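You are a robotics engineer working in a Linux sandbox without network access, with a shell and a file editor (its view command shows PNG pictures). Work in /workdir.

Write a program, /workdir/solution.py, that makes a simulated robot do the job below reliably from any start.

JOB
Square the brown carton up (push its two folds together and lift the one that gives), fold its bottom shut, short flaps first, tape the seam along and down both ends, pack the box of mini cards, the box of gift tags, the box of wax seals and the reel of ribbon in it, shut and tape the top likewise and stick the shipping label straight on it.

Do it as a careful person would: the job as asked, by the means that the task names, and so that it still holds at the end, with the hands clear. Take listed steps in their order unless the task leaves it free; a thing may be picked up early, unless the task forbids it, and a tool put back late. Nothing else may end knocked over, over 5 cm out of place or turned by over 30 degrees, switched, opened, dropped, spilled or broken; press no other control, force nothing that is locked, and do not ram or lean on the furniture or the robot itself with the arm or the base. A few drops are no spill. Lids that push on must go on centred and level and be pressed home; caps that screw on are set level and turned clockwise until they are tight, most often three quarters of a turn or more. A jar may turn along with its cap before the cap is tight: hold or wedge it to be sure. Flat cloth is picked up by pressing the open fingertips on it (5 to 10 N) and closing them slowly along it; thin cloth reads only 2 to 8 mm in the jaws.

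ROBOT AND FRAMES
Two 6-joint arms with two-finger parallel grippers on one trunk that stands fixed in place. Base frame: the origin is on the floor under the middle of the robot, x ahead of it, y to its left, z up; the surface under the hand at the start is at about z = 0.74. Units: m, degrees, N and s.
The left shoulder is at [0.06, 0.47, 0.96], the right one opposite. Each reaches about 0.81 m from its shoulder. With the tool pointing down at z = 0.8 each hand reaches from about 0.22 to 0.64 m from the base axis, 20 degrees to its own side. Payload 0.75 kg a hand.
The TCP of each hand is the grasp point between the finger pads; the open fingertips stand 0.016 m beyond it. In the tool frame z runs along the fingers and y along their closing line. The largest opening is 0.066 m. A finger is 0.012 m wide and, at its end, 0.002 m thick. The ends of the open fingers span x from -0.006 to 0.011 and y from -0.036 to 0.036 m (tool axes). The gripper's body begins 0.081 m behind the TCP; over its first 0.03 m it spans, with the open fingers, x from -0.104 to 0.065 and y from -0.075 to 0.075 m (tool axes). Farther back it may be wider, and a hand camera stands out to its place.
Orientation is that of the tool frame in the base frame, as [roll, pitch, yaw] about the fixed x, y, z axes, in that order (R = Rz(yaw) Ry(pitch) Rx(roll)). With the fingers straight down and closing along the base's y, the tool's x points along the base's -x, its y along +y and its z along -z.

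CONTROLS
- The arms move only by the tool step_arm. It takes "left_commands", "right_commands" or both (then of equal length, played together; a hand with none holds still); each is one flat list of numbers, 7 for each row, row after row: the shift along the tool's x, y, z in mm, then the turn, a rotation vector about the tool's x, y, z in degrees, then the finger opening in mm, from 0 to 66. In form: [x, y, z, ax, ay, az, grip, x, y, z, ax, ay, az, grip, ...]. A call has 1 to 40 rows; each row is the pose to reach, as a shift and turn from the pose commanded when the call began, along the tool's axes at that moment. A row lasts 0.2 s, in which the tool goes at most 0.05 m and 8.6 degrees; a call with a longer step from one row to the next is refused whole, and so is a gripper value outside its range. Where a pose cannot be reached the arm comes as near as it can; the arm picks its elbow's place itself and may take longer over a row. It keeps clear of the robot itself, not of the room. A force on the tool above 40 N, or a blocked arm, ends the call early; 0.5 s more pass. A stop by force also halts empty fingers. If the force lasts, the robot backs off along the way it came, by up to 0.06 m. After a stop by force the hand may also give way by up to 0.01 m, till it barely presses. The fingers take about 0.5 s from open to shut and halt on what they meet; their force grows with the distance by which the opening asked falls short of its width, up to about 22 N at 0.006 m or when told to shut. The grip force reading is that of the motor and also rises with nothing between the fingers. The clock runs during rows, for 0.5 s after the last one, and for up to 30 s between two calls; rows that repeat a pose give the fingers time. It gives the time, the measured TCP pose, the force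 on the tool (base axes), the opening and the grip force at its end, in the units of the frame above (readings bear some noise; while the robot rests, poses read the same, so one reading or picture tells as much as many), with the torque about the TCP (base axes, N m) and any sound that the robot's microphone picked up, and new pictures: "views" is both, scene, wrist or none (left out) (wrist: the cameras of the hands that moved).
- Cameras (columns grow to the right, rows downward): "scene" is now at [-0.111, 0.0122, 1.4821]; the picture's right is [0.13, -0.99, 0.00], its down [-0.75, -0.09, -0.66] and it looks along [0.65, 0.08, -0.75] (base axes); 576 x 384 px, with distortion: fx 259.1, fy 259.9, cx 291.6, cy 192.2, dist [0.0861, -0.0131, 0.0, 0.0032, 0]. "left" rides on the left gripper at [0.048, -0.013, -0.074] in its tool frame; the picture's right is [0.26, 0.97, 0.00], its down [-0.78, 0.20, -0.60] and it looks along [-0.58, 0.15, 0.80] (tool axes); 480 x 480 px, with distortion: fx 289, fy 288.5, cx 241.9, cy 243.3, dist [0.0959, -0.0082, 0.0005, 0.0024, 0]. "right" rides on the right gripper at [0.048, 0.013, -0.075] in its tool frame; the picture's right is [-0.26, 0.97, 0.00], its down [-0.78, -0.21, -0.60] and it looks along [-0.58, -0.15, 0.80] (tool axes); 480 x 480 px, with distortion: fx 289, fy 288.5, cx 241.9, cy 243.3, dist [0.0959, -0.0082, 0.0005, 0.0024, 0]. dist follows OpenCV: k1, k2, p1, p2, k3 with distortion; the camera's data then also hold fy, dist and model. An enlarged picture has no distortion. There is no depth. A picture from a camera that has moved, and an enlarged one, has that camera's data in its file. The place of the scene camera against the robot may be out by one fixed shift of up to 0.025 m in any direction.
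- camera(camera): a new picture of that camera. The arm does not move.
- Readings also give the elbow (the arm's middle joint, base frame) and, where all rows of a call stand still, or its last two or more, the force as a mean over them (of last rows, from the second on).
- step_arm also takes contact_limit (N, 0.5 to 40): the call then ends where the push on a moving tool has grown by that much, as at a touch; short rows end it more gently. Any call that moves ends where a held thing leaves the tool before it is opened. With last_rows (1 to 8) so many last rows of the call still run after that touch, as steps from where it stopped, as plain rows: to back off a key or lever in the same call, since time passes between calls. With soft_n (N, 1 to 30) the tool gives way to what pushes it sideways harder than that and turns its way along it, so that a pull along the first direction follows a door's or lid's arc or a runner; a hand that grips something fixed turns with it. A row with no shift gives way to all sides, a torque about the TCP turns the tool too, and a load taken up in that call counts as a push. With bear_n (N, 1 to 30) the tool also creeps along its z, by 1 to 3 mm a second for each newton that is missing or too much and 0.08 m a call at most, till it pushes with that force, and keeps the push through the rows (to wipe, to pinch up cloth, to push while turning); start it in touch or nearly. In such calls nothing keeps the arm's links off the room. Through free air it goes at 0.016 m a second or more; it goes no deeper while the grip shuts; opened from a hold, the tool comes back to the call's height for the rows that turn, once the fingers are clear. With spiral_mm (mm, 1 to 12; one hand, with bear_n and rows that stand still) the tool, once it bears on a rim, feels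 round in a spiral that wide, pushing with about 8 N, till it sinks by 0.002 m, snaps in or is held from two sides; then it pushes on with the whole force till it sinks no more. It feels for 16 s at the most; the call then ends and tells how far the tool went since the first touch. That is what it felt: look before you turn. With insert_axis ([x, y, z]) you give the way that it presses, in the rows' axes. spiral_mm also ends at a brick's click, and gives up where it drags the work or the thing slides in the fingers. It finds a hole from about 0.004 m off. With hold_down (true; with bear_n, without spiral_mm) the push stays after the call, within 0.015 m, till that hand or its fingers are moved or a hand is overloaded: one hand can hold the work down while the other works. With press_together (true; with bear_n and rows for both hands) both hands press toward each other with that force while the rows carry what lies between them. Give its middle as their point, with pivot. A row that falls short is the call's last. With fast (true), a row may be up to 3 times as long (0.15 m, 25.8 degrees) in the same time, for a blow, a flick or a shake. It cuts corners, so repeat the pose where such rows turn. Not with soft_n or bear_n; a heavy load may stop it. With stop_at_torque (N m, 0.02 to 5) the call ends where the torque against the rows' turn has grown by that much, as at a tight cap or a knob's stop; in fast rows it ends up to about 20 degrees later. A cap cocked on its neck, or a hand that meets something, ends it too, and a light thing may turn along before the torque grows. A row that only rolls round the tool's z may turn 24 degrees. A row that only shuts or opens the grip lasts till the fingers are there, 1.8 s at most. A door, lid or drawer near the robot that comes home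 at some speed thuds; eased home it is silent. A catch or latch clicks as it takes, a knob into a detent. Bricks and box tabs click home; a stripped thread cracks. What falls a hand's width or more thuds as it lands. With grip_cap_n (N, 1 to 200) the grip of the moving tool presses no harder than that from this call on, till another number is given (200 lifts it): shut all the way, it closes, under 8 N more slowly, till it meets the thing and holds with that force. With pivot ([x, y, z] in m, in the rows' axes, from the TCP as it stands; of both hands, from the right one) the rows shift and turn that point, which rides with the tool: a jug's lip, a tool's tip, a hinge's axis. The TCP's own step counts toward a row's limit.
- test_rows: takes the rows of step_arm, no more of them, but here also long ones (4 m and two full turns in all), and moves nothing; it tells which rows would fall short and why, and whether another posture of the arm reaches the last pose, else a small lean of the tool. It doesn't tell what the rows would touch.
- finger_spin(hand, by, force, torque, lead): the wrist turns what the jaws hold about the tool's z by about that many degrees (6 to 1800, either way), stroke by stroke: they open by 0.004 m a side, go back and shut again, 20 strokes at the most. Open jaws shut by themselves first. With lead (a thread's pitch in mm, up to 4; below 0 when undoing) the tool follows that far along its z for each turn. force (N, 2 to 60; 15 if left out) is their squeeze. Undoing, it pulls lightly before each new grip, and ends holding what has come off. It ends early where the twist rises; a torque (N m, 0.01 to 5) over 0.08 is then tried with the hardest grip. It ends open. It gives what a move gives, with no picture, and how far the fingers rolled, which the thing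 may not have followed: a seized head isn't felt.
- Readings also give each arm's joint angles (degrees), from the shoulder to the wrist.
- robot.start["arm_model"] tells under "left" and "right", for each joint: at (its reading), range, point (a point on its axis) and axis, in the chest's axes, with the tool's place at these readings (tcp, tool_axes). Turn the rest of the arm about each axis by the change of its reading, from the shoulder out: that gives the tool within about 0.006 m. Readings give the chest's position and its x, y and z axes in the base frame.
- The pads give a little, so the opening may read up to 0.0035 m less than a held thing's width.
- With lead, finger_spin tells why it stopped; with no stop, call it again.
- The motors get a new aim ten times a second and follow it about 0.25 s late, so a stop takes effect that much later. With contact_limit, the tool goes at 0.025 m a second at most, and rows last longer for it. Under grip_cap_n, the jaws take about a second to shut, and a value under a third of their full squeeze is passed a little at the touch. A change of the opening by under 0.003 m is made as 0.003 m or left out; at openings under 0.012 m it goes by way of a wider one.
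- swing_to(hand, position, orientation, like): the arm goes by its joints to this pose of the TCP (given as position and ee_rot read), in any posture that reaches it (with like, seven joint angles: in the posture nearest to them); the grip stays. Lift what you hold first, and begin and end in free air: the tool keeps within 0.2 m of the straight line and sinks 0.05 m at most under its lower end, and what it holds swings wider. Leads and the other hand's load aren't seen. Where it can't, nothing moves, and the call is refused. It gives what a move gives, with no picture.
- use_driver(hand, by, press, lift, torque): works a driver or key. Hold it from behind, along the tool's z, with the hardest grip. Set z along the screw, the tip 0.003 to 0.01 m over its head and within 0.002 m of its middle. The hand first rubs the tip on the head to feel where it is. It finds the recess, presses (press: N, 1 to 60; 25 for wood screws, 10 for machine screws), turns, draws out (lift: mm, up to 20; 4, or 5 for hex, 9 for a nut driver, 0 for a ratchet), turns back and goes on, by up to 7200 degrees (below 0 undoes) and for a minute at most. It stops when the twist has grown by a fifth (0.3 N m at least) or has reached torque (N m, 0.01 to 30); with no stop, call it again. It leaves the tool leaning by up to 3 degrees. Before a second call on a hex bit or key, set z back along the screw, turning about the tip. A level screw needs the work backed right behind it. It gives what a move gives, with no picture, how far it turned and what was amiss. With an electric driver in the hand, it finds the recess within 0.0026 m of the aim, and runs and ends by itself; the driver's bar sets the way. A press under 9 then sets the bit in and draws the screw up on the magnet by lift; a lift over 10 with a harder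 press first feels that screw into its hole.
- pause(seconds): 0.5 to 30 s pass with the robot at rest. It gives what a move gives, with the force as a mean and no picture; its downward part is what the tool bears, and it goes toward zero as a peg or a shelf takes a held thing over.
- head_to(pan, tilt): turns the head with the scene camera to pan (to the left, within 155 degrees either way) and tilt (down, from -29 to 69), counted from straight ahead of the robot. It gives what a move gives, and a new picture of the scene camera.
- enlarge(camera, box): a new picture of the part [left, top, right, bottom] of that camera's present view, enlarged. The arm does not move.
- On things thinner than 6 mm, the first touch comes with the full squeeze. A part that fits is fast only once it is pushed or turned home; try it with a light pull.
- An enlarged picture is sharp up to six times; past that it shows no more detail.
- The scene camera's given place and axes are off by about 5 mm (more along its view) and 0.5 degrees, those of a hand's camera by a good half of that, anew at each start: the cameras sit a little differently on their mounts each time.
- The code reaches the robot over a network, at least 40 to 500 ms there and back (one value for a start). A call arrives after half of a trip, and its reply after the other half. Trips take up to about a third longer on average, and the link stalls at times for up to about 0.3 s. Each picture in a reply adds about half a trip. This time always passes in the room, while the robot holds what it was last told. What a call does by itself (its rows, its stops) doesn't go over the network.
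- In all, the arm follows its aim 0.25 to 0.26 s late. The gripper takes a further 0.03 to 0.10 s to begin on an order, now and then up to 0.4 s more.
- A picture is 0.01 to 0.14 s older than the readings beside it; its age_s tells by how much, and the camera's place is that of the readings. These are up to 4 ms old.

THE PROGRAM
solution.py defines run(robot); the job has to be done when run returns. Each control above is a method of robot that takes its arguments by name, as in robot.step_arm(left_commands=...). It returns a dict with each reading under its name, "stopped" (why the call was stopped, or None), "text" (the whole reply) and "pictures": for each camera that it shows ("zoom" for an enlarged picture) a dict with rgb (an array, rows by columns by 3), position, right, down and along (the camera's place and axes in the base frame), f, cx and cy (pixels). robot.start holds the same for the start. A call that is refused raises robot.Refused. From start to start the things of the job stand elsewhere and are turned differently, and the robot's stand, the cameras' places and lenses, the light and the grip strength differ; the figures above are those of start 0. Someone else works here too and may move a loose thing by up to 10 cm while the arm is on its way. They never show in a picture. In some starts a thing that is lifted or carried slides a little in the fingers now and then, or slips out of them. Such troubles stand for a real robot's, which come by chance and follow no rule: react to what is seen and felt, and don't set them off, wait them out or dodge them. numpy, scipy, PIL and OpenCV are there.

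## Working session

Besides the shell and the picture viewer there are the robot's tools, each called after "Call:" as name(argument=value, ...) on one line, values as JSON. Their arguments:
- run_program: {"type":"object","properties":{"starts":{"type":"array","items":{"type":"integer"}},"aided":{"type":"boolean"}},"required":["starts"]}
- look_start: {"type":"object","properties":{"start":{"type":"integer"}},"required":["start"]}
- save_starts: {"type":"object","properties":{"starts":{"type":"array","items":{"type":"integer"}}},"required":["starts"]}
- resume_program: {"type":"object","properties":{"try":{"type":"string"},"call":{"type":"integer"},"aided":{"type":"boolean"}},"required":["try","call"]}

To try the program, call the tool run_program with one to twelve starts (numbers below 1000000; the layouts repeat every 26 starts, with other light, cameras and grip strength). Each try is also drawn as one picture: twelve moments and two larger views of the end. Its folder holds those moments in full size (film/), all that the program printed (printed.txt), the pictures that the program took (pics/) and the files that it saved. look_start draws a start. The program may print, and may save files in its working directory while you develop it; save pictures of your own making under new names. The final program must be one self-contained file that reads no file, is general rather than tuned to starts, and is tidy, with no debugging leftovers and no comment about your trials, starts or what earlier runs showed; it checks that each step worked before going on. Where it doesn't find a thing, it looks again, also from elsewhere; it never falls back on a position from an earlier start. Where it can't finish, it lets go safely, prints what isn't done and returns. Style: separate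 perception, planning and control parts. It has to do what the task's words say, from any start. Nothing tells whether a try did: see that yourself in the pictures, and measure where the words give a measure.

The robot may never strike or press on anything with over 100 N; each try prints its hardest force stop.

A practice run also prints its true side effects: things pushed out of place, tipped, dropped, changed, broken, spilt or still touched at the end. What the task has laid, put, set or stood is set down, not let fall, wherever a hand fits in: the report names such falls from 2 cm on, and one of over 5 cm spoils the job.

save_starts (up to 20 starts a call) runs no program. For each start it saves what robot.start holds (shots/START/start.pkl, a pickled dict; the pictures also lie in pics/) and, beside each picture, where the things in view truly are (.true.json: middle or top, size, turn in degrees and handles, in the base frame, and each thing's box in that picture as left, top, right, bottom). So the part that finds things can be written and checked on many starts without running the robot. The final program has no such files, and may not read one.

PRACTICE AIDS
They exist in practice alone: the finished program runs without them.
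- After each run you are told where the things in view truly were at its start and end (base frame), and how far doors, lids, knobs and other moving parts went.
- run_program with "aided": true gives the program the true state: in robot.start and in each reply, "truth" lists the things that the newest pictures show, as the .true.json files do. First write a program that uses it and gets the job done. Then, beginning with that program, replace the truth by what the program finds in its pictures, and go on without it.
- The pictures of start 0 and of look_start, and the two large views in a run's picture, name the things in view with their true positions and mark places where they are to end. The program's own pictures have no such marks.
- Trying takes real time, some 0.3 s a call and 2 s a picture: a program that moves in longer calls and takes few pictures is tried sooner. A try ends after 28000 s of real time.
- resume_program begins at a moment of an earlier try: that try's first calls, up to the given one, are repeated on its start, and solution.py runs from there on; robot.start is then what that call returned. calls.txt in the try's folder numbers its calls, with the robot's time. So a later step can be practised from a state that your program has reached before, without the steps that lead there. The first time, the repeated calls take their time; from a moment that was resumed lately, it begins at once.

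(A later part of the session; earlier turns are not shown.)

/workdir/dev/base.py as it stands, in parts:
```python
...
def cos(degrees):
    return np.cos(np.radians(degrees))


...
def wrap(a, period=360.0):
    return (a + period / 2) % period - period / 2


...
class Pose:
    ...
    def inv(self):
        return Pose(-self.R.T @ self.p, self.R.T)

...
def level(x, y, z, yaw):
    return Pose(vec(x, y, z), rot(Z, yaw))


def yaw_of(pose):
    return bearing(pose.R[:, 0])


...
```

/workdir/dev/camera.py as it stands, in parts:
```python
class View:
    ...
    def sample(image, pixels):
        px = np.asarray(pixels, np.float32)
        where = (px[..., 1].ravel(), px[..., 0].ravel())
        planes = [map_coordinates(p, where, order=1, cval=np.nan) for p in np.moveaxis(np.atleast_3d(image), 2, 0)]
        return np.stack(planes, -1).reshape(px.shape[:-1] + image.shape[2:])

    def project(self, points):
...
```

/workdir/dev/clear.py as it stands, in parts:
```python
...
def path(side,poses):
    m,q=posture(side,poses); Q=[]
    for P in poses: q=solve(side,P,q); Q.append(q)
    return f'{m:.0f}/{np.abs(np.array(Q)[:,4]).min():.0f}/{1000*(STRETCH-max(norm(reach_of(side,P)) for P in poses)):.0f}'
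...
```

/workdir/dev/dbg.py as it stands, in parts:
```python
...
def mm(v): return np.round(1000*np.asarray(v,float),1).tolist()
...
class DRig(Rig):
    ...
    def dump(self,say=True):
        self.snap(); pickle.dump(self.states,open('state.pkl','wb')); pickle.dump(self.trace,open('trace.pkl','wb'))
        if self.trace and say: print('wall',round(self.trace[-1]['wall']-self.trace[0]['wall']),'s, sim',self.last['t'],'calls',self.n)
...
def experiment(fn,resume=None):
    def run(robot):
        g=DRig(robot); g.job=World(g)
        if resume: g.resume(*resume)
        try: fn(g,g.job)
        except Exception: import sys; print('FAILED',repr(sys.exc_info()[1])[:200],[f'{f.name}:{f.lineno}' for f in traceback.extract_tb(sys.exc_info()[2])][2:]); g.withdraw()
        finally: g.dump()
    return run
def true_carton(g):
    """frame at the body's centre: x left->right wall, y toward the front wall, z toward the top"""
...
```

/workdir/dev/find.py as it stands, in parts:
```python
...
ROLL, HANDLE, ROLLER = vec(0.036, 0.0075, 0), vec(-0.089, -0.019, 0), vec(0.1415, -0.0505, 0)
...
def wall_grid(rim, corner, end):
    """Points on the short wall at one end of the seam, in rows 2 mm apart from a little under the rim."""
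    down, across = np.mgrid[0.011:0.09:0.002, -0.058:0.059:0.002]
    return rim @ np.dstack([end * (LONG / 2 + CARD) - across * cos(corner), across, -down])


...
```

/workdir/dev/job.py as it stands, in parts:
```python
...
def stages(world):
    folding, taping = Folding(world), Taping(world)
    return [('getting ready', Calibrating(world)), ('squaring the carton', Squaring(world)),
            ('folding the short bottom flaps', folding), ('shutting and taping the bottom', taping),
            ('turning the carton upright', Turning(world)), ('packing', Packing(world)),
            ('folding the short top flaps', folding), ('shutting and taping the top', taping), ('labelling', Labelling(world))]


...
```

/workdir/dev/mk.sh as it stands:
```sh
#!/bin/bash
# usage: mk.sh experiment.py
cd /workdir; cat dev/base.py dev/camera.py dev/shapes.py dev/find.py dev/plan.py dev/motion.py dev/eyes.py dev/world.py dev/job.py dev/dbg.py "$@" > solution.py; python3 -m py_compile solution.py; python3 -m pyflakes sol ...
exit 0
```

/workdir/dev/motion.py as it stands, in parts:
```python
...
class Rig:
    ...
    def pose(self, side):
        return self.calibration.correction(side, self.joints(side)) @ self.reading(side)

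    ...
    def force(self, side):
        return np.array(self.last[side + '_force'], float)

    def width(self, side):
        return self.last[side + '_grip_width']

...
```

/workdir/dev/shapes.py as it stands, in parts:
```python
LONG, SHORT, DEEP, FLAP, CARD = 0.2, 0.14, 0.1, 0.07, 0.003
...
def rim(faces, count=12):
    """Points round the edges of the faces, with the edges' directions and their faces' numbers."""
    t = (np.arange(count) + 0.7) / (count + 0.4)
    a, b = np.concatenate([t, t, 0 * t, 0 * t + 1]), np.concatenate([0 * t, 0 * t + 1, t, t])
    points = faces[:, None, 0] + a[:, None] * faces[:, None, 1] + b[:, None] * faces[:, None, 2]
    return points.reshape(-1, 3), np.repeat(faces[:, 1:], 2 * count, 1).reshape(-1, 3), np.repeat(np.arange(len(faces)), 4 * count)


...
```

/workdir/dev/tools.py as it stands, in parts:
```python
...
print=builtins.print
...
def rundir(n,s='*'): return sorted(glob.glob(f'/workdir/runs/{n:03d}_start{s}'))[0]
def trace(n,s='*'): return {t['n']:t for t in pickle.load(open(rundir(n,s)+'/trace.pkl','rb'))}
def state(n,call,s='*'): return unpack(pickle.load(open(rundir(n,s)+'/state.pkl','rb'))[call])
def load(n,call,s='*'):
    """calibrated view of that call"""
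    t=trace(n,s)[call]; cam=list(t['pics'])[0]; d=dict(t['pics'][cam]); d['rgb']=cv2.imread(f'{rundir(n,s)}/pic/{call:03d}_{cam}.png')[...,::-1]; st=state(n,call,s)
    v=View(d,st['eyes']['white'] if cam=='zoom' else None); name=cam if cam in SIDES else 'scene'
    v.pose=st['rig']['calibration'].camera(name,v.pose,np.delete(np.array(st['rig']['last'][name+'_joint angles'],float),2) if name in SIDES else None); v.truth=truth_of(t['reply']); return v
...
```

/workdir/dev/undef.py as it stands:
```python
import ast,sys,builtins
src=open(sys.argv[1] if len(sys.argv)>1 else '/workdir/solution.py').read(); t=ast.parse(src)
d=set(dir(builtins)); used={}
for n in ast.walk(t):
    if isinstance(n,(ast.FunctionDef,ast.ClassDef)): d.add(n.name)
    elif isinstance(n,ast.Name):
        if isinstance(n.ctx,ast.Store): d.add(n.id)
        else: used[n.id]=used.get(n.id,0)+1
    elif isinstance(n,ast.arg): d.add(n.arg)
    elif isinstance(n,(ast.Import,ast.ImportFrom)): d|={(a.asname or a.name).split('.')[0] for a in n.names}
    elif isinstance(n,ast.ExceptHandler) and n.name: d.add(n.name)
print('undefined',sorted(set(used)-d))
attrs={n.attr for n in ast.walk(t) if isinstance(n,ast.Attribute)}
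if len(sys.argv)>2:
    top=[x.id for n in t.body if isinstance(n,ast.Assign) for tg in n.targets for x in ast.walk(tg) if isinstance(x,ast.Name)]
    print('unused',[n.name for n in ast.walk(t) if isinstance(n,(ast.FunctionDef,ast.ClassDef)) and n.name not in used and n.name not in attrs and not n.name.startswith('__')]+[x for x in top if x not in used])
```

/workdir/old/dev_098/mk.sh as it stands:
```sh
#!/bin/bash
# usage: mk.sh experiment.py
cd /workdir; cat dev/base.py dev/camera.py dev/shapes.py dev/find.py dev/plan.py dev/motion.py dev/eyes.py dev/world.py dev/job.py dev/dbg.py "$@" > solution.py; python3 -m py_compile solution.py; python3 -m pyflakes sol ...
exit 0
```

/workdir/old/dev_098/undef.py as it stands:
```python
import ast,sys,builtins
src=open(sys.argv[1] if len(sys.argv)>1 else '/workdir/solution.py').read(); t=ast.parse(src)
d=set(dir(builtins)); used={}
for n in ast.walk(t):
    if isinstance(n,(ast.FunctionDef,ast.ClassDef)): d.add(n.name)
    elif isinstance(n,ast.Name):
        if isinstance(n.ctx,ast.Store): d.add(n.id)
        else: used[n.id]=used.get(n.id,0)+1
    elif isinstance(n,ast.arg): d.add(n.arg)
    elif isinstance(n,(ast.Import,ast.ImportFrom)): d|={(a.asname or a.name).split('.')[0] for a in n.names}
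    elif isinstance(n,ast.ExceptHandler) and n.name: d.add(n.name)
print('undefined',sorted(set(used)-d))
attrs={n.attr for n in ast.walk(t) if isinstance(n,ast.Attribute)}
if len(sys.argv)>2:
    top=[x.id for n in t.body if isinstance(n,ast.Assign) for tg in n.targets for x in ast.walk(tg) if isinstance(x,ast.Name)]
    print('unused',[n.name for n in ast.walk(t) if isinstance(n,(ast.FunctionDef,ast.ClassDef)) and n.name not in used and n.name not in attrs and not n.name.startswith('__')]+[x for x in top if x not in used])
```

```bash
cd /workdir && cat > /tmp/legs.py <<'E'
exec(open('/workdir/dev/tools.py').read())
import re,sys,os
cases=[]
for n,ss in ((96,range(56,66)),(98,range(66,78))):
    for s in ss:
        try: d=rundir(n,s)
        except IndexError: continue
        L=open(d+'/log.txt').read(); T=trace(n,s)
        for c in map(int,re.findall(r'#(\d+) leg',L)):
            z=max(k for k,t in T.items() if k<=c and t['name']=='enlarge'); hz=max(k for k,t in T.items() if k<=c and t['name']=='camera'); J=state(n,c-1,s)['job']
            cases.append((n,s,c,load(n,z,s),load(n,hz,s),J['rim'],J['corner'],J['upright']))
def grid(rim,skew,end,top):
    down, across = np.mgrid[top:0.09:0.002, -0.058:0.059:0.002]
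    return rim @ np.dstack([end * (LONG / 2 + CARD) + across * skew, across, -down])
def nl(view,rim,skew,top=0.011,dil=(3,3),th=0.06):
    red = view.sample(view.light + view.warm / 2 - view.tint / 3, view.project(grid(rim, skew, -1,top)))
    step = cv2.blur(red[:, 4:] - red[:, :-4], (1, 3))
    edges = np.minimum(step[:, :-24], -step[:, 24:])
    e=cv2.dilate(edges, np.ones(dil))[:, edges.mean(0).argmax()]
    return round(1000*(top-0.002+0.002*np.argmin(np.append(e>th,False)))), e
def fl(view,rim,skew,top=0.011):
    warm = view.sample(view.warm, view.project(grid(rim, skew, 1,top)))
    t=(warm > np.nanpercentile(warm, 30) + 0.25).sum(1) >= 14
    return round(1000*(top-0.002+0.002*np.argmin(np.append(t,False))))
for n,s,c,z,h,rim_,corner,up in cases:
    print(n,s,c,int(up),round(corner,1),'near',[nl(z,rim_,k*cos(corner))[0] for k in (-1,0,1)],'old',nl(z,rim_,0,0.008,(1,3),0.05)[0],'far',[fl(h,rim_,k*cos(corner)) for k in (-1,0,1)], np.round(nl(z,rim_,0)[1][:14]*100).astype(int).tolist())
E
python3 /tmp/legs.py
```

```text
96 56 279 0 92.5 near [63, 61, 57] old 58 far [57, 57, 57] [19, 19, 19, 20, 22, 22, 22, 22, 22, 22, 21, 21, 21, 21]
96 57 298 0 92.3 near [61, 59, 57] old 58 far [57, 57, 57] [17, 17, 17, 18, 19, 19, 20, 20, 20, 20, 20, 20, 20, 20]
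96 57 607 1 87.9 near [89, 89, 89] old 88 far [89, 89, 89] [18, 18, 17, 15, 14, 14, 15, 16, 16, 16, 16, 16, 16, 16]
96 58 441 0 91.2 near [65, 65, 63] old 62 far [55, 55, 55] [14, 14, 14, 15, 16, 16, 17, 17, 17, 17, 17, 17, 17, 17]
96 58 726 1 89.6 near [9, 9, 9] old 6 far [89, 89, 89] [0, 0, 1, 2, 4, 7, 11, 14, 15, 15, 15, 15, 15, 14]
96 59 276 0 91.4 near [63, 61, 61] old 60 far [9, 9, 9] [22, 22, 22, 22, 21, 22, 22, 23, 23, 23, 23, 22, 22, 24]
96 59 348 0 91.4 near [63, 63, 61] old 60 far [9, 9, 9] [20, 21, 21, 21, 21, 21, 22, 22, 22, 20, 20, 21, 21, 22]
96 60 281 0 92.4 near [63, 61, 57] old 60 far [57, 57, 57] [15, 15, 16, 16, 16, 16, 17, 17, 18, 18, 18, 18, 18, 18]
96 60 601 1 87.9 near [89, 89, 89] old 88 far [89, 89, 89] [17, 17, 16, 15, 15, 15, 15, 16, 16, 16, 16, 16, 16, 16]
96 62 238 0 91.1 near [9, 9, 9] old 6 far [9, 9, 9] [0, 1, 4, 8, 11, 14, 14, 14, 14, 15, 16, 17, 18, 18]
96 62 312 0 91.2 near [9, 9, 9] old 6 far [57, 57, 57] [0, 1, 3, 8, 12, 15, 15, 16, 16, 16, 15, 15, 16, 16]
96 62 628 1 89.8 near [89, 89, 89] old 88 far [89, 89, 89] [15, 16, 17, 17, 18, 18, 18, 18, 18, 18, 17, 17, 17, 17]
96 63 266 0 92.7 near [65, 63, 59] old 60 far [57, 57, 57] [15, 15, 15, 15, 15, 17, 17, 17, 17, 17, 17, 16, 17, 18]
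96 63 626 1 88.7 near [89, 89, 89] old 88 far [39, 39, 39] [21, 21, 21, 19, 17, 17, 19, 21, 22, 22, 22, 22, 22, 22]
96 64 244 0 92.8 near [61, 59, 57] old 58 far [57, 57, 57] [15, 16, 16, 18, 19, 21, 22, 22, 22, 22, 21, 19, 18, 17]
96 64 616 1 88.5 near [89, 89, 89] old 88 far [89, 89, 89] [16, 16, 16, 16, 16, 16, 14, 14, 14, 14, 15, 15, 16, 16]
96 65 269 0 92.5 near [63, 61, 59] old 58 far [55, 55, 55] [16, 16, 16, 17, 17, 18, 19, 19, 19, 19, 19, 19, 19, 19]
96 65 579 1 87.9 near [89, 89, 89] old 88 far [89, 89, 89] [17, 17, 17, 16, 16, 16, 17, 17, 17, 17, 17, 17, 17, 16]
98 66 285 0 92.6 near [9, 9, 61] old 6 far [57, 57, 57] [1, 1, 1, 0, -1, -1, 0, 0, 0, 0, -1, -1, -1, -1]
98 66 365 0 92.7 near [9, 9, 61] old 6 far [57, 57, 57] [-1, -1, -1, -1, 0, 0, 0, 0, -1, -2, -2, -2, -1, -1]
98 66 441 0 92.6 near [9, 9, 59] old 6 far [57, 57, 57] [-2, -2, -2, -2, -1, 0, 0, 0, 0, 0, 0, -1, 0, 0]
98 67 248 0 93.3 near [9, 61, 59] old 60 far [57, 57, 57] [18, 18, 18, 18, 18, 19, 19, 20, 20, 21, 22, 22, 22, 22]
98 67 545 1 88.3 near [89, 89, 89] old 88 far [89, 89, 89] [20, 20, 20, 19, 19, 19, 19, 19, 19, 20, 20, 20, 19, 19]
98 68 298 0 92.4 near [61, 61, 59] old 58 far [55, 55, 55] [19, 19, 19, 19, 20, 20, 20, 20, 20, 20, 20, 20, 20, 20]
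98 68 616 1 88.5 near [89, 89, 89] old 88 far [89, 89, 89] [16, 16, 16, 16, 16, 16, 16, 17, 17, 17, 17, 17, 17, 16]
98 69 290 0 92.9 near [9, 61, 59] old 60 far [59, 59, 59] [24, 24, 24, 24, 25, 26, 27, 28, 28, 28, 29, 29, 29, 30]
98 69 598 1 89.5 near [89, 89, 89] old 88 far [89, 89, 89] [22, 22, 22, 22, 23, 24, 25, 25, 25, 25, 24, 23, 24, 24]
98 70 271 0 91.0 near [63, 63, 63] old 62 far [59, 59, 59] [19, 19, 20, 21, 22, 22, 22, 22, 22, 22, 22, 22, 22, 21]
98 70 573 1 89.8 near [89, 89, 89] old 88 far [89, 89, 89] [19, 19, 19, 19, 19, 19, 19, 19, 19, 19, 19, 18, 18, 18]
98 71 236 0 92.6 near [9, 9, 59] old 58 far [57, 57, 57] [-1, 0, 0, 0, 0, 0, 0, 0, -1, -1, -1, -1, -1, -1]
98 71 532 1 88.0 near [89, 89, 89] old 88 far [89, 89, 89] [17, 17, 17, 17, 18, 18, 19, 19, 19, 19, 19, 19, 19, 20]
98 72 268 0 92.4 near [9, 63, 61] old 60 far [55, 55, 55] [24, 25, 25, 26, 27, 27, 27, 27, 26, 26, 26, 26, 26, 26]
98 72 567 1 89.0 near [89, 89, 89] old 88 far [89, 89, 89] [20, 20, 20, 20, 19, 20, 20, 20, 21, 22, 22, 22, 22, 22]
98 73 334 0 91.6 near [67, 65, 63] old 62 far [59, 59, 59] [23, 23, 23, 23, 24, 24, 24, 24, 25, 25, 25, 25, 25, 25]
98 73 636 1 88.1 near [89, 89, 89] old 88 far [9, 9, 9] [18, 18, 18, 18, 19, 19, 20, 20, 20, 20, 20, 20, 20, 20]
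98 73 710 1 88.1 near [89, 89, 89] old 88 far [89, 89, 89] [20, 20, 19, 18, 18, 19, 20, 21, 21, 21, 21, 21, 21, 21]
98 74 263 0 93.0 near [9, 61, 59] old 60 far [57, 57, 57] [15, 16, 16, 16, 16, 16, 17, 18, 18, 18, 18, 18, 18, 18]
98 74 554 1 88.7 near [89, 89, 89] old 88 far [89, 89, 71] [18, 18, 18, 18, 18, 19, 19, 20, 20, 20, 18, 17, 18, 20]
98 75 306 0 94.1 near [9, 59, 55] old 58 far [57, 57, 57] [19, 19, 19, 19, 20, 21, 22, 22, 22, 22, 21, 21, 21, 21]
98 75 661 1 89.7 near [89, 89, 89] old 88 far [89, 89, 89] [16, 16, 16, 17, 17, 17, 17, 17, 17, 16, 17, 18, 19, 19]
98 76 309 0 92.8 near [9, 61, 59] old 60 far [57, 57, 57] [23, 24, 24, 24, 24, 24, 26, 27, 27, 27, 27, 26, 25, 25]
98 76 606 1 88.2 near [89, 89, 89] old 88 far [89, 89, 89] [23, 23, 23, 20, 20, 20, 20, 21, 21, 21, 20, 21, 21, 21]
98 77 270 0 92.9 near [63, 63, 59] old 62 far [59, 59, 59] [20, 20, 20, 20, 21, 22, 22, 22, 22, 21, 20, 20, 20, 20]
98 77 587 1 88.3 near [89, 89, 89] old 88 far [89, 89, 89] [17, 17, 17, 17, 16, 17, 17, 18, 19, 19, 19, 19, 19, 19]
```

```bash
cd /workdir && python3 - <<'E'
import sys; sys.path.insert(0,'dev'); from ed import *
sub(F,"end * (LONG / 2 + CARD) - across * cos(corner)","end * (LONG / 2 + CARD) + across * cos(corner)")
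E
cat dev/dbg.py exp/w.py; cat dev/motion.py dev/eyes.py
```

```text
import os, json, pickle, builtins, warnings, time, traceback, copyreg, io
warnings.filterwarnings('ignore')
np.set_printoptions(precision=4,suppress=True,linewidth=200)
def print(*a,**k):
    with open('log.txt','a') as f: builtins.print(*a,file=f)
def truth_of(reply):
    return {t['name']: t for t in (reply.get('truth') or [])}
def f3(v): return np.round(np.asarray(v,float),4).tolist()
def mm(v): return np.round(1000*np.asarray(v,float),1).tolist()
def pack(o):
    if callable(o): return None
    if isinstance(o,dict): return {k:pack(v) for k,v in o.items()}
    if type(o) in (list,tuple): return type(o)(pack(v) for v in o)
    if isinstance(o,View): return {'__c':'View','K':o.K,'dist':o.dist,'pose':pack(o.pose),'shape':o.light.shape}
    if hasattr(o,'__dict__'): return {'__c':type(o).__name__,**pack(o.__dict__)}
    return o.copy() if isinstance(o,np.ndarray) else o
def unpack(o):
    if isinstance(o,dict):
        d={k:unpack(v) for k,v in o.items() if k!='__c'}
        if '__c' not in o: return d
        if o['__c']=='function': return None
        c=globals()[o['__c']]; n=c.__new__(c); n.__dict__.update(d)
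        if c is View: n.light=np.zeros(d['shape'],np.float32)
        return n
    return type(o)(unpack(v) for v in o) if type(o) in (list,tuple) else o
class DRig(Rig):
    """Rig with logging, and with its state saved at each call so that tries can be resumed."""
    def __init__(self, robot):
        super().__init__(robot)
        os.makedirs('pic',exist_ok=True); self.trace=[]; self.n=0; self.truth=truth_of(robot.start); self.states={}; self.fresh=self.truth
    def resume(self,run,call):
        S=pickle.load(open(f'/workdir/runs/{run}/state.pkl','rb')); self.states={k:v for k,v in S.items() if k<=call}
        st=unpack(S[call]); self.n=call; self.truth={**st['truth'],**self.truth}
        self.__dict__.update(st['rig']); self.job.__dict__.update(st['job']); self.job.eyes.__dict__.update(st['eyes'])
    def snap(self):
        J=self.job
        self.states[self.n]=pack(dict(rig={k:getattr(self,k) for k in ('arm','grip','calibration','heard')}|{'last':{k:v for k,v in self.last.items() if k not in('pictures','truth','arm_model')}},truth=self.truth,
            job={k:v for k,v in J.__dict__.items() if k not in('rig','eyes')},eyes={k:v for k,v in J.eyes.__dict__.items() if k!='rig'}))
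    def dump(self,say=True):
        self.snap(); pickle.dump(self.states,open('state.pkl','wb')); pickle.dump(self.trace,open('trace.pkl','wb'))
        if self.trace and say: print('wall',round(self.trace[-1]['wall']-self.trace[0]['wall']),'s, sim',self.last['t'],'calls',self.n)
    def call(self,name,**a):
        self.snap()
        try: r=super().call(name,**a)
        except Refusal as e: self.n+=1; print(f'  #{self.n} {name} REFUSED',str(e)[:150]); raise
        self.n+=1
        self.truth.update(truth_of(r))
        extra=[l for l in r['text'].split('\n') if not l.startswith(('left_','right_','chest','head pan','t:'))]
        extra=[l[:110] for l in extra if l!='taken' and 'joints allow' not in l and not l.startswith(('stops so far','stopped in'))]
        self.trace.append(dict(n=self.n,name=name,args=a,reply={k:v for k,v in r.items() if k!='pictures'},wall=time.time()))
        for c,p in (r.get('pictures') or {}).items():
            cv2.imwrite(f'pic/{self.n:03d}_{c}.png',p['rgb'][...,::-1]); self.trace[-1].setdefault('pics',{})[c]={k:v for k,v in p.items() if k!='rgb'}
        if r.get('truth'): self.fresh=truth_of(r)
        extra=[l for l in extra if 'rip' not in l or 'snap' in l]
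        if (extra and name!='enlarge') or r.get('stopped'): print(f'  #{self.n} {name} stopped={str(r.get("stopped"))[:90]} {extra}')
        return r
    def play(self,tracks,**o):
        for s,t in tracks.items():
            over=max(norm(reach_of(s,P)) for P,_ in t)-STRETCH
            if over>0.002: print(f'  !! #{self.n+1} {s} beyond reach by {over:.3f}')
        return super().play(tracks,**o)
    def show(self,tag='',sides=('left','right')):
        for s in sides:
            m=self.pose(s); c=self.goal(s)
            print(f'#{self.n} {tag} {s[0]} tip={f3(m@TIP)} err={mm(m@TIP-c@TIP)} rerr={np.round(rotvec(m.R@c.R.T),1).tolist()} w={self.width(s)} gf={self.last[s+"_gripper_force"]} q={self.joints(s).round().astype(int).tolist()}')
    def parts(self,tag=''):
        T=self.fresh; c=T.get('brown carton',{})
        print(f'#{self.n}',tag,'carton',c.get('centre'),c.get('yaw'),c.get('tilt'),' '.join(f"{''.join(w[0] for w in k[13:].split()[:2]).replace('bb','Bb').replace('bt','Bt')}={t['now']}" for k,t in sorted(T.items()) if 'now' in t and (t['now']>2 or t['now']<-2)))
    def look(self,P,radius,tag=None):
        v=self.job.eyes.close_up(np.asarray(P,float),radius)
        if tag is not None: self.parts(tag)
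        return v
def experiment(fn,resume=None):
    def run(robot):
        g=DRig(robot); g.job=World(g)
        if resume: g.resume(*resume)
        try: fn(g,g.job)
        except Exception: import sys; print('FAILED',repr(sys.exc_info()[1])[:200],[f'{f.name}:{f.lineno}' for f in traceback.extract_tb(sys.exc_info()[2])][2:]); g.withdraw()
        finally: g.dump()
    return run
def true_carton(g):
    """frame at the body's centre: x left->right wall, y toward the front wall, z toward the top"""
    T=g.fresh; c=T['brown carton']; F=np.array(c['centre'])
    ax=lambda n: unit(T['brown carton '+n]['axis']) if 'brown carton '+n in T else None
    ez=None
    for n,s in (('left wall',-1),('back wall',-1),('right wall',-1)):
        if ax(n) is not None: ez=s*ax(n); break
    ex=None
    for n,s in (('back bottom flap',1),('front bottom flap',-1),('back top flap',-1),('front top flap',1)):
        if ax(n) is not None: ex=s*ax(n); break
    if ex is None: ex=heading(c['yaw'])
    ex=unit(ex-ez*(ex@ez)); ey=np.cross(ez,ex)
    w=[T['brown carton '+n]['now'] for n in ('left wall','right wall') if 'brown carton '+n in T] or [180-T['brown carton back wall']['now']]
    a=np.radians(w[0])
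    return Pose(F-0.0715*np.sin(a)*ey+0.07*np.cos(a)*ex,np.column_stack([ex,ey,ez])),w[0]
def where():
    import sys; return [f'{f.name}:{f.lineno}' for f in traceback.extract_tb(sys.exc_info()[2])][1:4]
def note(J,tag,x,share,more=''):
    g=J.rig
    try:
        C,w=true_carton(g); T=g.fresh; t=f3(T['brown carton']['centre'][:2] if tag=='lying' else C.p[:2])+[round(yaw_of(C),1),w]
        t+=[f"{k.split()[2][0]}{k.split()[3][0]}={v['now']}" for k,v in sorted(T.items()) if 'flap' in k and abs(v['now'])>2]
    except Exception as e: t=[]
    print(f'#{g.n}',tag,f3(x[:2]),np.round(x[2:],1).tolist(),round(share,2),more or '','TRUE',*t)

def true_gun(g,guess):
    t=g.fresh['blue tape gun']; c=np.array(t['centre']); h=np.array(t['handles'][0]); tilt=t.get('tilt') or 0
    def f(x):
        R=from_rotvec(x)@guess.R
        return np.concatenate([(R@HANDLE-(h-c))/0.0005,[(np.degrees(np.arccos(np.clip(R[2,2],-1,1)))-tilt)/0.4],x/15])
    return Pose(c,from_rotvec(least_squares(f,np.zeros(3)).x)@guess.R)
def gun_note(g,tag,psi=40):
    T=g.pose('right')
    if 'blue tape gun' not in g.fresh: print(f'#{g.n}',tag,'gun not in view'); return
    G=true_gun(g,T@grip_on_gun(psi).inv()); M=G.inv()@T
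    print(f'#{g.n}',tag,'tcp in gun',mm(M.p),'psi',round(np.degrees(np.arctan2(M.R[2,2],M.R[0,2])),1),'y',np.round(M.R[:,1],2).tolist(),'roller',f3(G@ROLLER),'w',g.width('right'))
    return G
def tape_note(S,tag,s=0.0,radius=0.19):
    J=S.world; g=J.rig; T=g.pose('right'); G0=T@S.grip.inv(); g.look((J.rim.p+G0.p)/2,radius)
    o=f'#{g.n} {tag} kin roller {mm(J.rim.inv()@(G0@ROLLER)-CARD*Z)} w {g.width("right")} F {(J.rim.R.T@g.force("right")).round(0).tolist()}'
    try:
        C,w=true_carton(g); top=level(*C.p[:2],J.rim.p[2]+CARD,yaw_of(C)); o+=f' carton {mm(C.p[:2])} {yaw_of(C):.1f}'
        o+=' '+' '.join(f"{k.split()[2][0]}{k.split()[3][0]}={v['now']}" for k,v in sorted(g.fresh.items()) if 'flap' in k and k.split()[2] in('front','back'))
        G=top.inv()@true_gun(g,G0); o+=f' TRUE roller {mm(G@ROLLER)} beta {np.degrees(np.arcsin(-G.R[0,0])):.1f} side {np.degrees(np.arcsin(G.R[2,2])):.1f} turn {bearing(G.R[:,2])-90+(90-w)*(-1 if J.upright else 1):.1f}'
    except Exception as e: o+=' ?'+str(e)
    print(o)
def peek(g,J,s=0.103):
    P=J.rim@vec(s,0,-0.04); R=pointing(58,yaw_of(J.rim)+150,0)
    g.swing('right',camera_on('right',P,R,0.2)); g.call('pause',seconds=0.5); J.eyes.hand('right'); J.park('right')

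def goods_note(J):
    g=J.rig
    print(' in rim:',*[f"{n.split()[-1]} {mm(J.rim.inv()@np.array(t['centre'])+0.103*Z)} yaw {wrap(t['yaw']-yaw_of(J.rim),180):.0f} tilt {t.get('tilt')};" for n,t in g.fresh.items() if n in GOODS])

def label_note(J,tag=''):
    g=J.rig; g.look(J.rim.p,0.14)
    t=g.fresh.get('shipping label')
    try:
        C,w=true_carton(g); top=level(*C.p[:2],J.rim.p[2]+CARD,yaw_of(C))
        print(f'#{g.n}',tag,'label in top',mm(top.inv()@np.array(t['centre'])),'yaw',round(wrap(t['yaw']+90-yaw_of(C),180),1),'tilt',t['tilt'],t['foot_top_z'])
    except Exception as e: print(f'#{g.n}',tag,'label: no truth')
def carry_note(J,tag):
    g=J.rig; g.look((g.tip('left')+g.tip('right'))/2,0.2)
    try:
        C,w=true_carton(g); lat=np.cross(Z,heading(yaw_of(C)))
        print(f'#{g.n}',tag,'centre',mm(C.p),'yaw',round(yaw_of(C),1),'roll',round(np.degrees(np.arctan2(C.R[:,2]@lat,C.R[2,2])),1),'dip',round(np.degrees(np.arcsin(C.R[2,0])),1),'tips',*[mm(C.inv()@g.tip(s)) for s in SIDES])
    except Exception as e: g.parts(tag)
def whole(g,J,first=None,last=None):
    names='calibrate square short tape turn pack short2 tape2 label'.split(); steps=[(n,s.run) for n,(_,s) in zip(names,stages(J))]
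    for name,step in steps[names.index(first) if first else 0:names.index(last)+1 if last else None]:
        print(f'=== {name} from call {g.n} t={g.last["t"]}'); step(); g.dump(False)
run=experiment(whole)
class Arm:
    """Turns the pose that is wanted of one arm into the pose to command, allowing for its sag and friction."""

    def __init__(self, side, pose, sent, joints):
        self.side, self.goal, self.sent, self.joints = side, pose, sent, joints
        self.trim, self.drag = Pose(np.zeros(3)), np.zeros(2)

    def aim(self, goal, zero):
        q = solve(self.side, Pose(goal.p + self.trim.p, self.trim.R @ goal.R), self.joints)
        self.drag = np.clip(self.drag + (q - self.joints)[1:3] / 0.2, -1, 1)
        self.joints = q
        elbow, wrist, tool = chain(self.side, q)
        moment = 8.1 * elbow + 11.9 * wrist + 0.81 * tool.R[:, 2] - 20 * SHOULDER[self.side]
        load = moment @ heading(SIGN[self.side] * q[0])
        lead = vec(0.55 + 0.07 * abs(load), 0.45) * self.drag - vec(0.085 * load, 0.05)
        return chain(self.side, q - zero + vec(0, *lead, 0, 0, 0))[2]


class Rig:
    """The robot, commanded and read in true poses of the base frame."""

    def __init__(self, robot):
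        self.robot, self.last, self.calibration = robot, robot.start, Calibration()
        self.arm, self.heard = {}, ''
        self.grip = {s: 1000 * self.width(s) for s in SIDES}
        for s in SIDES:
            self.restart(s)

    def restart(self, side):
        self.arm[side] = Arm(side, self.pose(side), self.reading(side), self.joints(side) + self.calibration.zero[side])

    def reading(self, side):
        return Pose(self.last[side + '_position'], Rotation.from_euler('xyz', self.last[side + '_ee_rot'], degrees=True).as_matrix())

    def pose(self, side):
        return self.calibration.correction(side, self.joints(side)) @ self.reading(side)

    def tip(self, side):
        return self.pose(side) @ TIP

    def goal(self, side):
        return self.arm[side].goal

    def joints(self, side):
        return np.delete(np.array(self.last[side + '_joint angles'], float), 2)

    def force(self, side):
        return np.array(self.last[side + '_force'], float)

    def width(self, side):
        return self.last[side + '_grip_width']

    def holds(self, side):
        return self.grip[side] == 0 and self.width(side) > 0.001

    def call(self, name, **args):
        try:
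            reply = getattr(self.robot, name)(**args)
        except self.robot.Refused as refusal:
            raise Refusal('the robot refused a move (%s)' % refusal)
        if 'left_position' in reply:
            self.last = reply
        self.heard += ' '.join(line for line in reply['text'].split('\n') if 'heard' in line)
        return reply

    def swing(self, side, pose, *then):
        """A move by the joints, through free air, into a posture that also suits the poses to follow; if need be, by way of a high stop."""
        joints = np.clip(posture(side, (pose,) + then)[1], LIMITS[:, 0] + 8, LIMITS[:, 1] - 8)
        try:
            self.swing_joints(side, joints)
        except Refusal:
            between = (self.arm[side].joints + joints) / 2
            self.swing_joints(side, solve(side, raised(side, chain(side, between)[2], 1.15), between))
            self.swing_joints(side, joints)

    def swing_joints(self, side, joints):
        arm = Arm(side, chain(side, joints)[2], None, joints)
        arm.drag = np.sign(arm.joints - self.arm[side].joints)[1:3]
        arm.sent = arm.aim(arm.goal, self.calibration.zero[side])
        reply = self.call('swing_to', hand=side, position=arm.sent.p.tolist(), like=np.insert(arm.joints, 2, 0.0).tolist(),
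                          orientation=Rotation.from_matrix(arm.sent.R).as_euler('xyz', degrees=True).tolist())
        self.arm[side] = arm
        self.check(reply, [side])

    def check(self, reply, sides):
        if reply['stopped'] or 'out of reach' in reply['text']:
            for s in sides:
                trim = self.arm[s].trim
                self.restart(s)
                self.arm[s].trim = trim
            why = reply['stopped'] or 'out of reach'
            raise (Slipped if 'left the tool' in why else Stopped)('an arm was stopped: ' + why.split(';')[0])

    def play(self, tracks, **options):
        """Sends rows: tracks maps a side to a list of (pose, opening), one for each row."""
        rows, sent = [], {s: self.arm[s].sent for s in tracks}
        for s in tracks:
            self.arm[s].joints[3] = self.joints(s)[3]
        for step in zip(*tracks.values()):
            aims = {s: self.arm[s].aim(pose, self.calibration.zero[s]) for s, (pose, _) in zip(tracks, step)}
            parts = 1 + int(max(max(norm(aims[s].p - sent[s].p) / 0.047, norm(rotvec(aims[s].R @ sent[s].R.T)) / 8.2) for s in aims))
            rows += [{s: (sent[s].toward(aims[s], k / parts), *row) for s, row in zip(tracks, step)} for k in range(1, parts + 1)]
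            sent = aims
        for i in range(0, len(rows), 40):
            args = {}
            for s in tracks:
                back, numbers = self.arm[s].sent.inv(), []
                for pose, _, grip in (row[s] for row in rows[i:i + 40]):
                    numbers += [*(1000 * (back @ pose).p), *rotvec((back @ pose).R), np.clip(grip, 0, 66)]
                args[s + '_commands'] = [round(float(v), 3) for v in numbers]
            reply = self.call('step_arm', **args, **options)
            for s, row in rows[i:i + 40][-1].items():
                self.arm[s].sent, self.arm[s].goal, self.grip[s] = row
            self.check(reply, tracks)

    def go(self, ways, speed=0.18, spin=38.0, grip=None, rest=0, **options):
        """Moves hands through way points, which are reached together: ways maps a side to a pose or a list of poses."""
        ways = {s: w if isinstance(w, list) else [w] for s, w in ways.items()}
        legs = max(len(w) for w in ways.values())
        ways = {s: [self.goal(s)] + w + [w[-1]] * (legs - len(w)) for s, w in ways.items()}
        stops = []
        for i in range(legs):
            rows = np.ceil(max(max(norm(w[i + 1].p - w[i].p) / speed, norm(rotvec(w[i].R.T @ w[i + 1].R)) / spin, 1e-3) / 0.2
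                               for w in ways.values()))
            stops += [(i, k / rows) for k in np.arange(1, rows + 1)]
        stops += stops[-1:] * rest
        self.play({s: [(w[i].toward(w[i + 1], t), self.grip[s] if grip is None else grip) for i, t in stops]
                   for s, w in ways.items()}, **options)

    def settle(self, *sides, within=0.002):
        """In free air: takes what the hands still lack of their goals into the trim, and makes it up."""
        for _ in range(3):
            off = [s for s in sides if norm(self.tip(s) - self.goal(s) @ TIP) > within]
            for s in off:
                arm, now = self.arm[s], self.pose(s)
                arm.trim = Pose(arm.trim.p + 0.85 * (arm.goal.p - now.p), arm.goal.R @ now.R.T @ arm.trim.R)
            if off:
                self.go({s: self.goal(s) for s in off})

    def jaws(self, side, opening, **options):
        goal = self.goal(side)
        for _ in range(3):
            with contextlib.suppress(Slipped):
                return self.go({side: goal}, grip=opening, rest=1, **options)

    def is_parked(self, side):
        return norm(self.goal(side).p - parked(side).p) < 0.01

    def park(self, *sides):
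        for s in sides or SIDES:
            if not self.is_parked(s):
                self.swing(s, parked(s))

    def withdraw(self):
        """Sets down what the hands hold, and takes them up and out of the way."""
        for s in SIDES:
            if self.holds(s):
                with contextlib.suppress(Trouble):
                    self.go({s: self.goal(s).shifted((TABLE + 0.01 - self.tip(s)[2]) * Z)}, speed=0.025, contact_limit=14)
                with contextlib.suppress(Trouble):
                    self.jaws(s, 1000 * self.width(s) + 12)
        for s in SIDES[::-1]:
            clear = backed(self.goal(s), 0.03)
            with contextlib.suppress(Trouble):
                if clear.p[2] < 1.0:
                    self.go({s: [clear, raised(s, clear, 1.04)]}, speed=0.1)
            with contextlib.suppress(Trouble):
                self.park(s)


class Eyes:
    """Takes pictures and puts the calibration on them."""

    def __init__(self, rig):
        self.rig, self.white, self.frame = rig, None, None

    def placed(self, name, view):
        view.pose = self.rig.calibration.camera(name, view.pose, self.rig.joints(name) if name in SIDES else None)
        return view

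    def scene(self):
        view = View(self.rig.call('head_to', pan=0, tilt=48)['pictures']['scene'])
        self.white, self.frame = view.white, view
        return self.placed('scene', view)

    def close_up(self, point, radius):
        """An enlarged view from the scene camera of what lies within radius of a point."""
        (u, v), half = self.frame.project(point), max(radius * self.frame.scale(point), 32)
        height, width = self.frame.light.shape
        box = [int(max(u - 1.5 * half, 0)), int(max(v - half, 0)), int(min(u + 1.5 * half, width)), int(min(v + half, height))]
        return self.placed('scene', View(self.rig.call('enlarge', camera='scene', box=box)['pictures']['zoom'], self.white))

    def hand(self, side):
        return self.placed(side, View(self.rig.call('camera', camera=side)['pictures'][side]))
```

```bash
cd /workdir && cat > exp/wq.py <<'E'
def tape_note(S,tag,s=0.0,radius=0.19):
    J=S.world; g=J.rig; G0=g.pose('right')@S.grip.inv()
    print(f'#{g.n} {tag} kin roller {mm(J.rim.inv()@(G0@ROLLER)-CARD*Z)} w {g.width("right")} F {(J.rim.R.T@g.force("right")).round(0).tolist()}')
def carry_note(J,tag): pass
def label_note(J,tag=''):
    g=J.rig; t=g.fresh.get('shipping label')
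    if tag=='end':
        try:
            C,w=true_carton(g); top=level(*C.p[:2],J.rim.p[2]+CARD,yaw_of(C))
            print(f'#{g.n}',tag,'label in top',mm(top.inv()@np.array(t['centre'])),'yaw',round(wrap(t['yaw']+90-yaw_of(C),180),1),'tilt',t['tilt'],t['foot_top_z'])
        except Exception as e: print(f'#{g.n}',tag,'label: no truth')
def whole(g,J):
    names='calibrate square short tape turn pack short2 tape2 label'.split(); steps=[(n,s.run) for n,(_,s) in zip(names,stages(J))]
    for name,step in steps:
        print(f'=== {name} from call {g.n} t={g.last["t"]}')
        try: step()
        except Flaw as f: print('FLAW',f)
        g.dump(False)
run=experiment(whole)
E
dev/mk.sh exp/wq.py && python3 dev/undef.py; cat dev/dry.py | head -30; rm -rf old/dev_099; cp -r dev old/dev_099
```

```text
undefined []
#!/usr/bin/env python3
"""dry.py run_dir call : kinematic dry run of solution.py from that moment (truth frozen); reports reach problems and exceptions"""
import sys,os,pickle,importlib.util,tempfile,numpy as np
from scipy.spatial.transform import Rotation
spec=importlib.util.spec_from_file_location('sol','/workdir/solution.py'); S=importlib.util.module_from_spec(spec); spec.loader.exec_module(S)
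def find(run,call):
    while True:
        tr={t['n']:t for t in pickle.load(open(f'/workdir/runs/{run}/trace.pkl','rb'))}
        return tr,tr[call]
class Fake:
    class Refused(Exception): pass
    def __init__(s,run,call):
        if call:
            tr,t=find(run,call); s.start=dict(t['reply']); st=pickle.load(open(f'/workdir/runs/{run}/state.pkl','rb'))[call]
            for k in range(call,0,-1):
                if k in tr and 'left_position' in tr[k]['reply']: s.start={**tr[k]['reply'],**s.start}; break
            s.truth=list(st['truth'].values()); s.P={k:S.Pose(*st['arm'][k][0]) for k in ('left','right')}
        else:
            s.start=pickle.load(open(f'/workdir/shots/{run}/start.pkl','rb')); s.truth=s.start.get('truth') or []
            s.P={k:S.Pose(s.start[k+'_position'],Rotation.from_euler('xyz',s.start[k+'_ee_rot'],degrees=True).as_matrix()) for k in ('left','right')}
        s.r=dict(s.start); s.n=call; s.q={k:np.delete(np.array(s.start[k+'_joint angles'],float),2) for k in s.P}
    def pic(s): return dict(rgb=np.zeros((384,576,3),np.uint8),position=[-0.11,0.01,1.48],right=[0,-1,0],down=[-.75,0,-.66],along=[.66,0,-.75],f=260,cx=288,cy=192)
    def reply(s,pics=()):
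        s.n+=1
        for k,P in s.P.items():
            s.r[k+'_position']=list(P.p); s.r[k+'_ee_rot']=list(Rotation.from_matrix(P.R).as_euler('xyz',degrees=True)); s.r[k+'_joint angles']=list(np.insert(s.q[k],2,0))
        s.r.update(text='',stopped=None,pictures={c:s.pic() for c in pics},truth=s.truth); return dict(s.r)
    def ik(s,k,P,tag,like=None):
        qs=[q for q in (S.solve(k,P),S.solve(k,P,True)) if q is not None]
        if not qs: print('DRY',s.n+1,k,tag,'unreachable',P); return False
```

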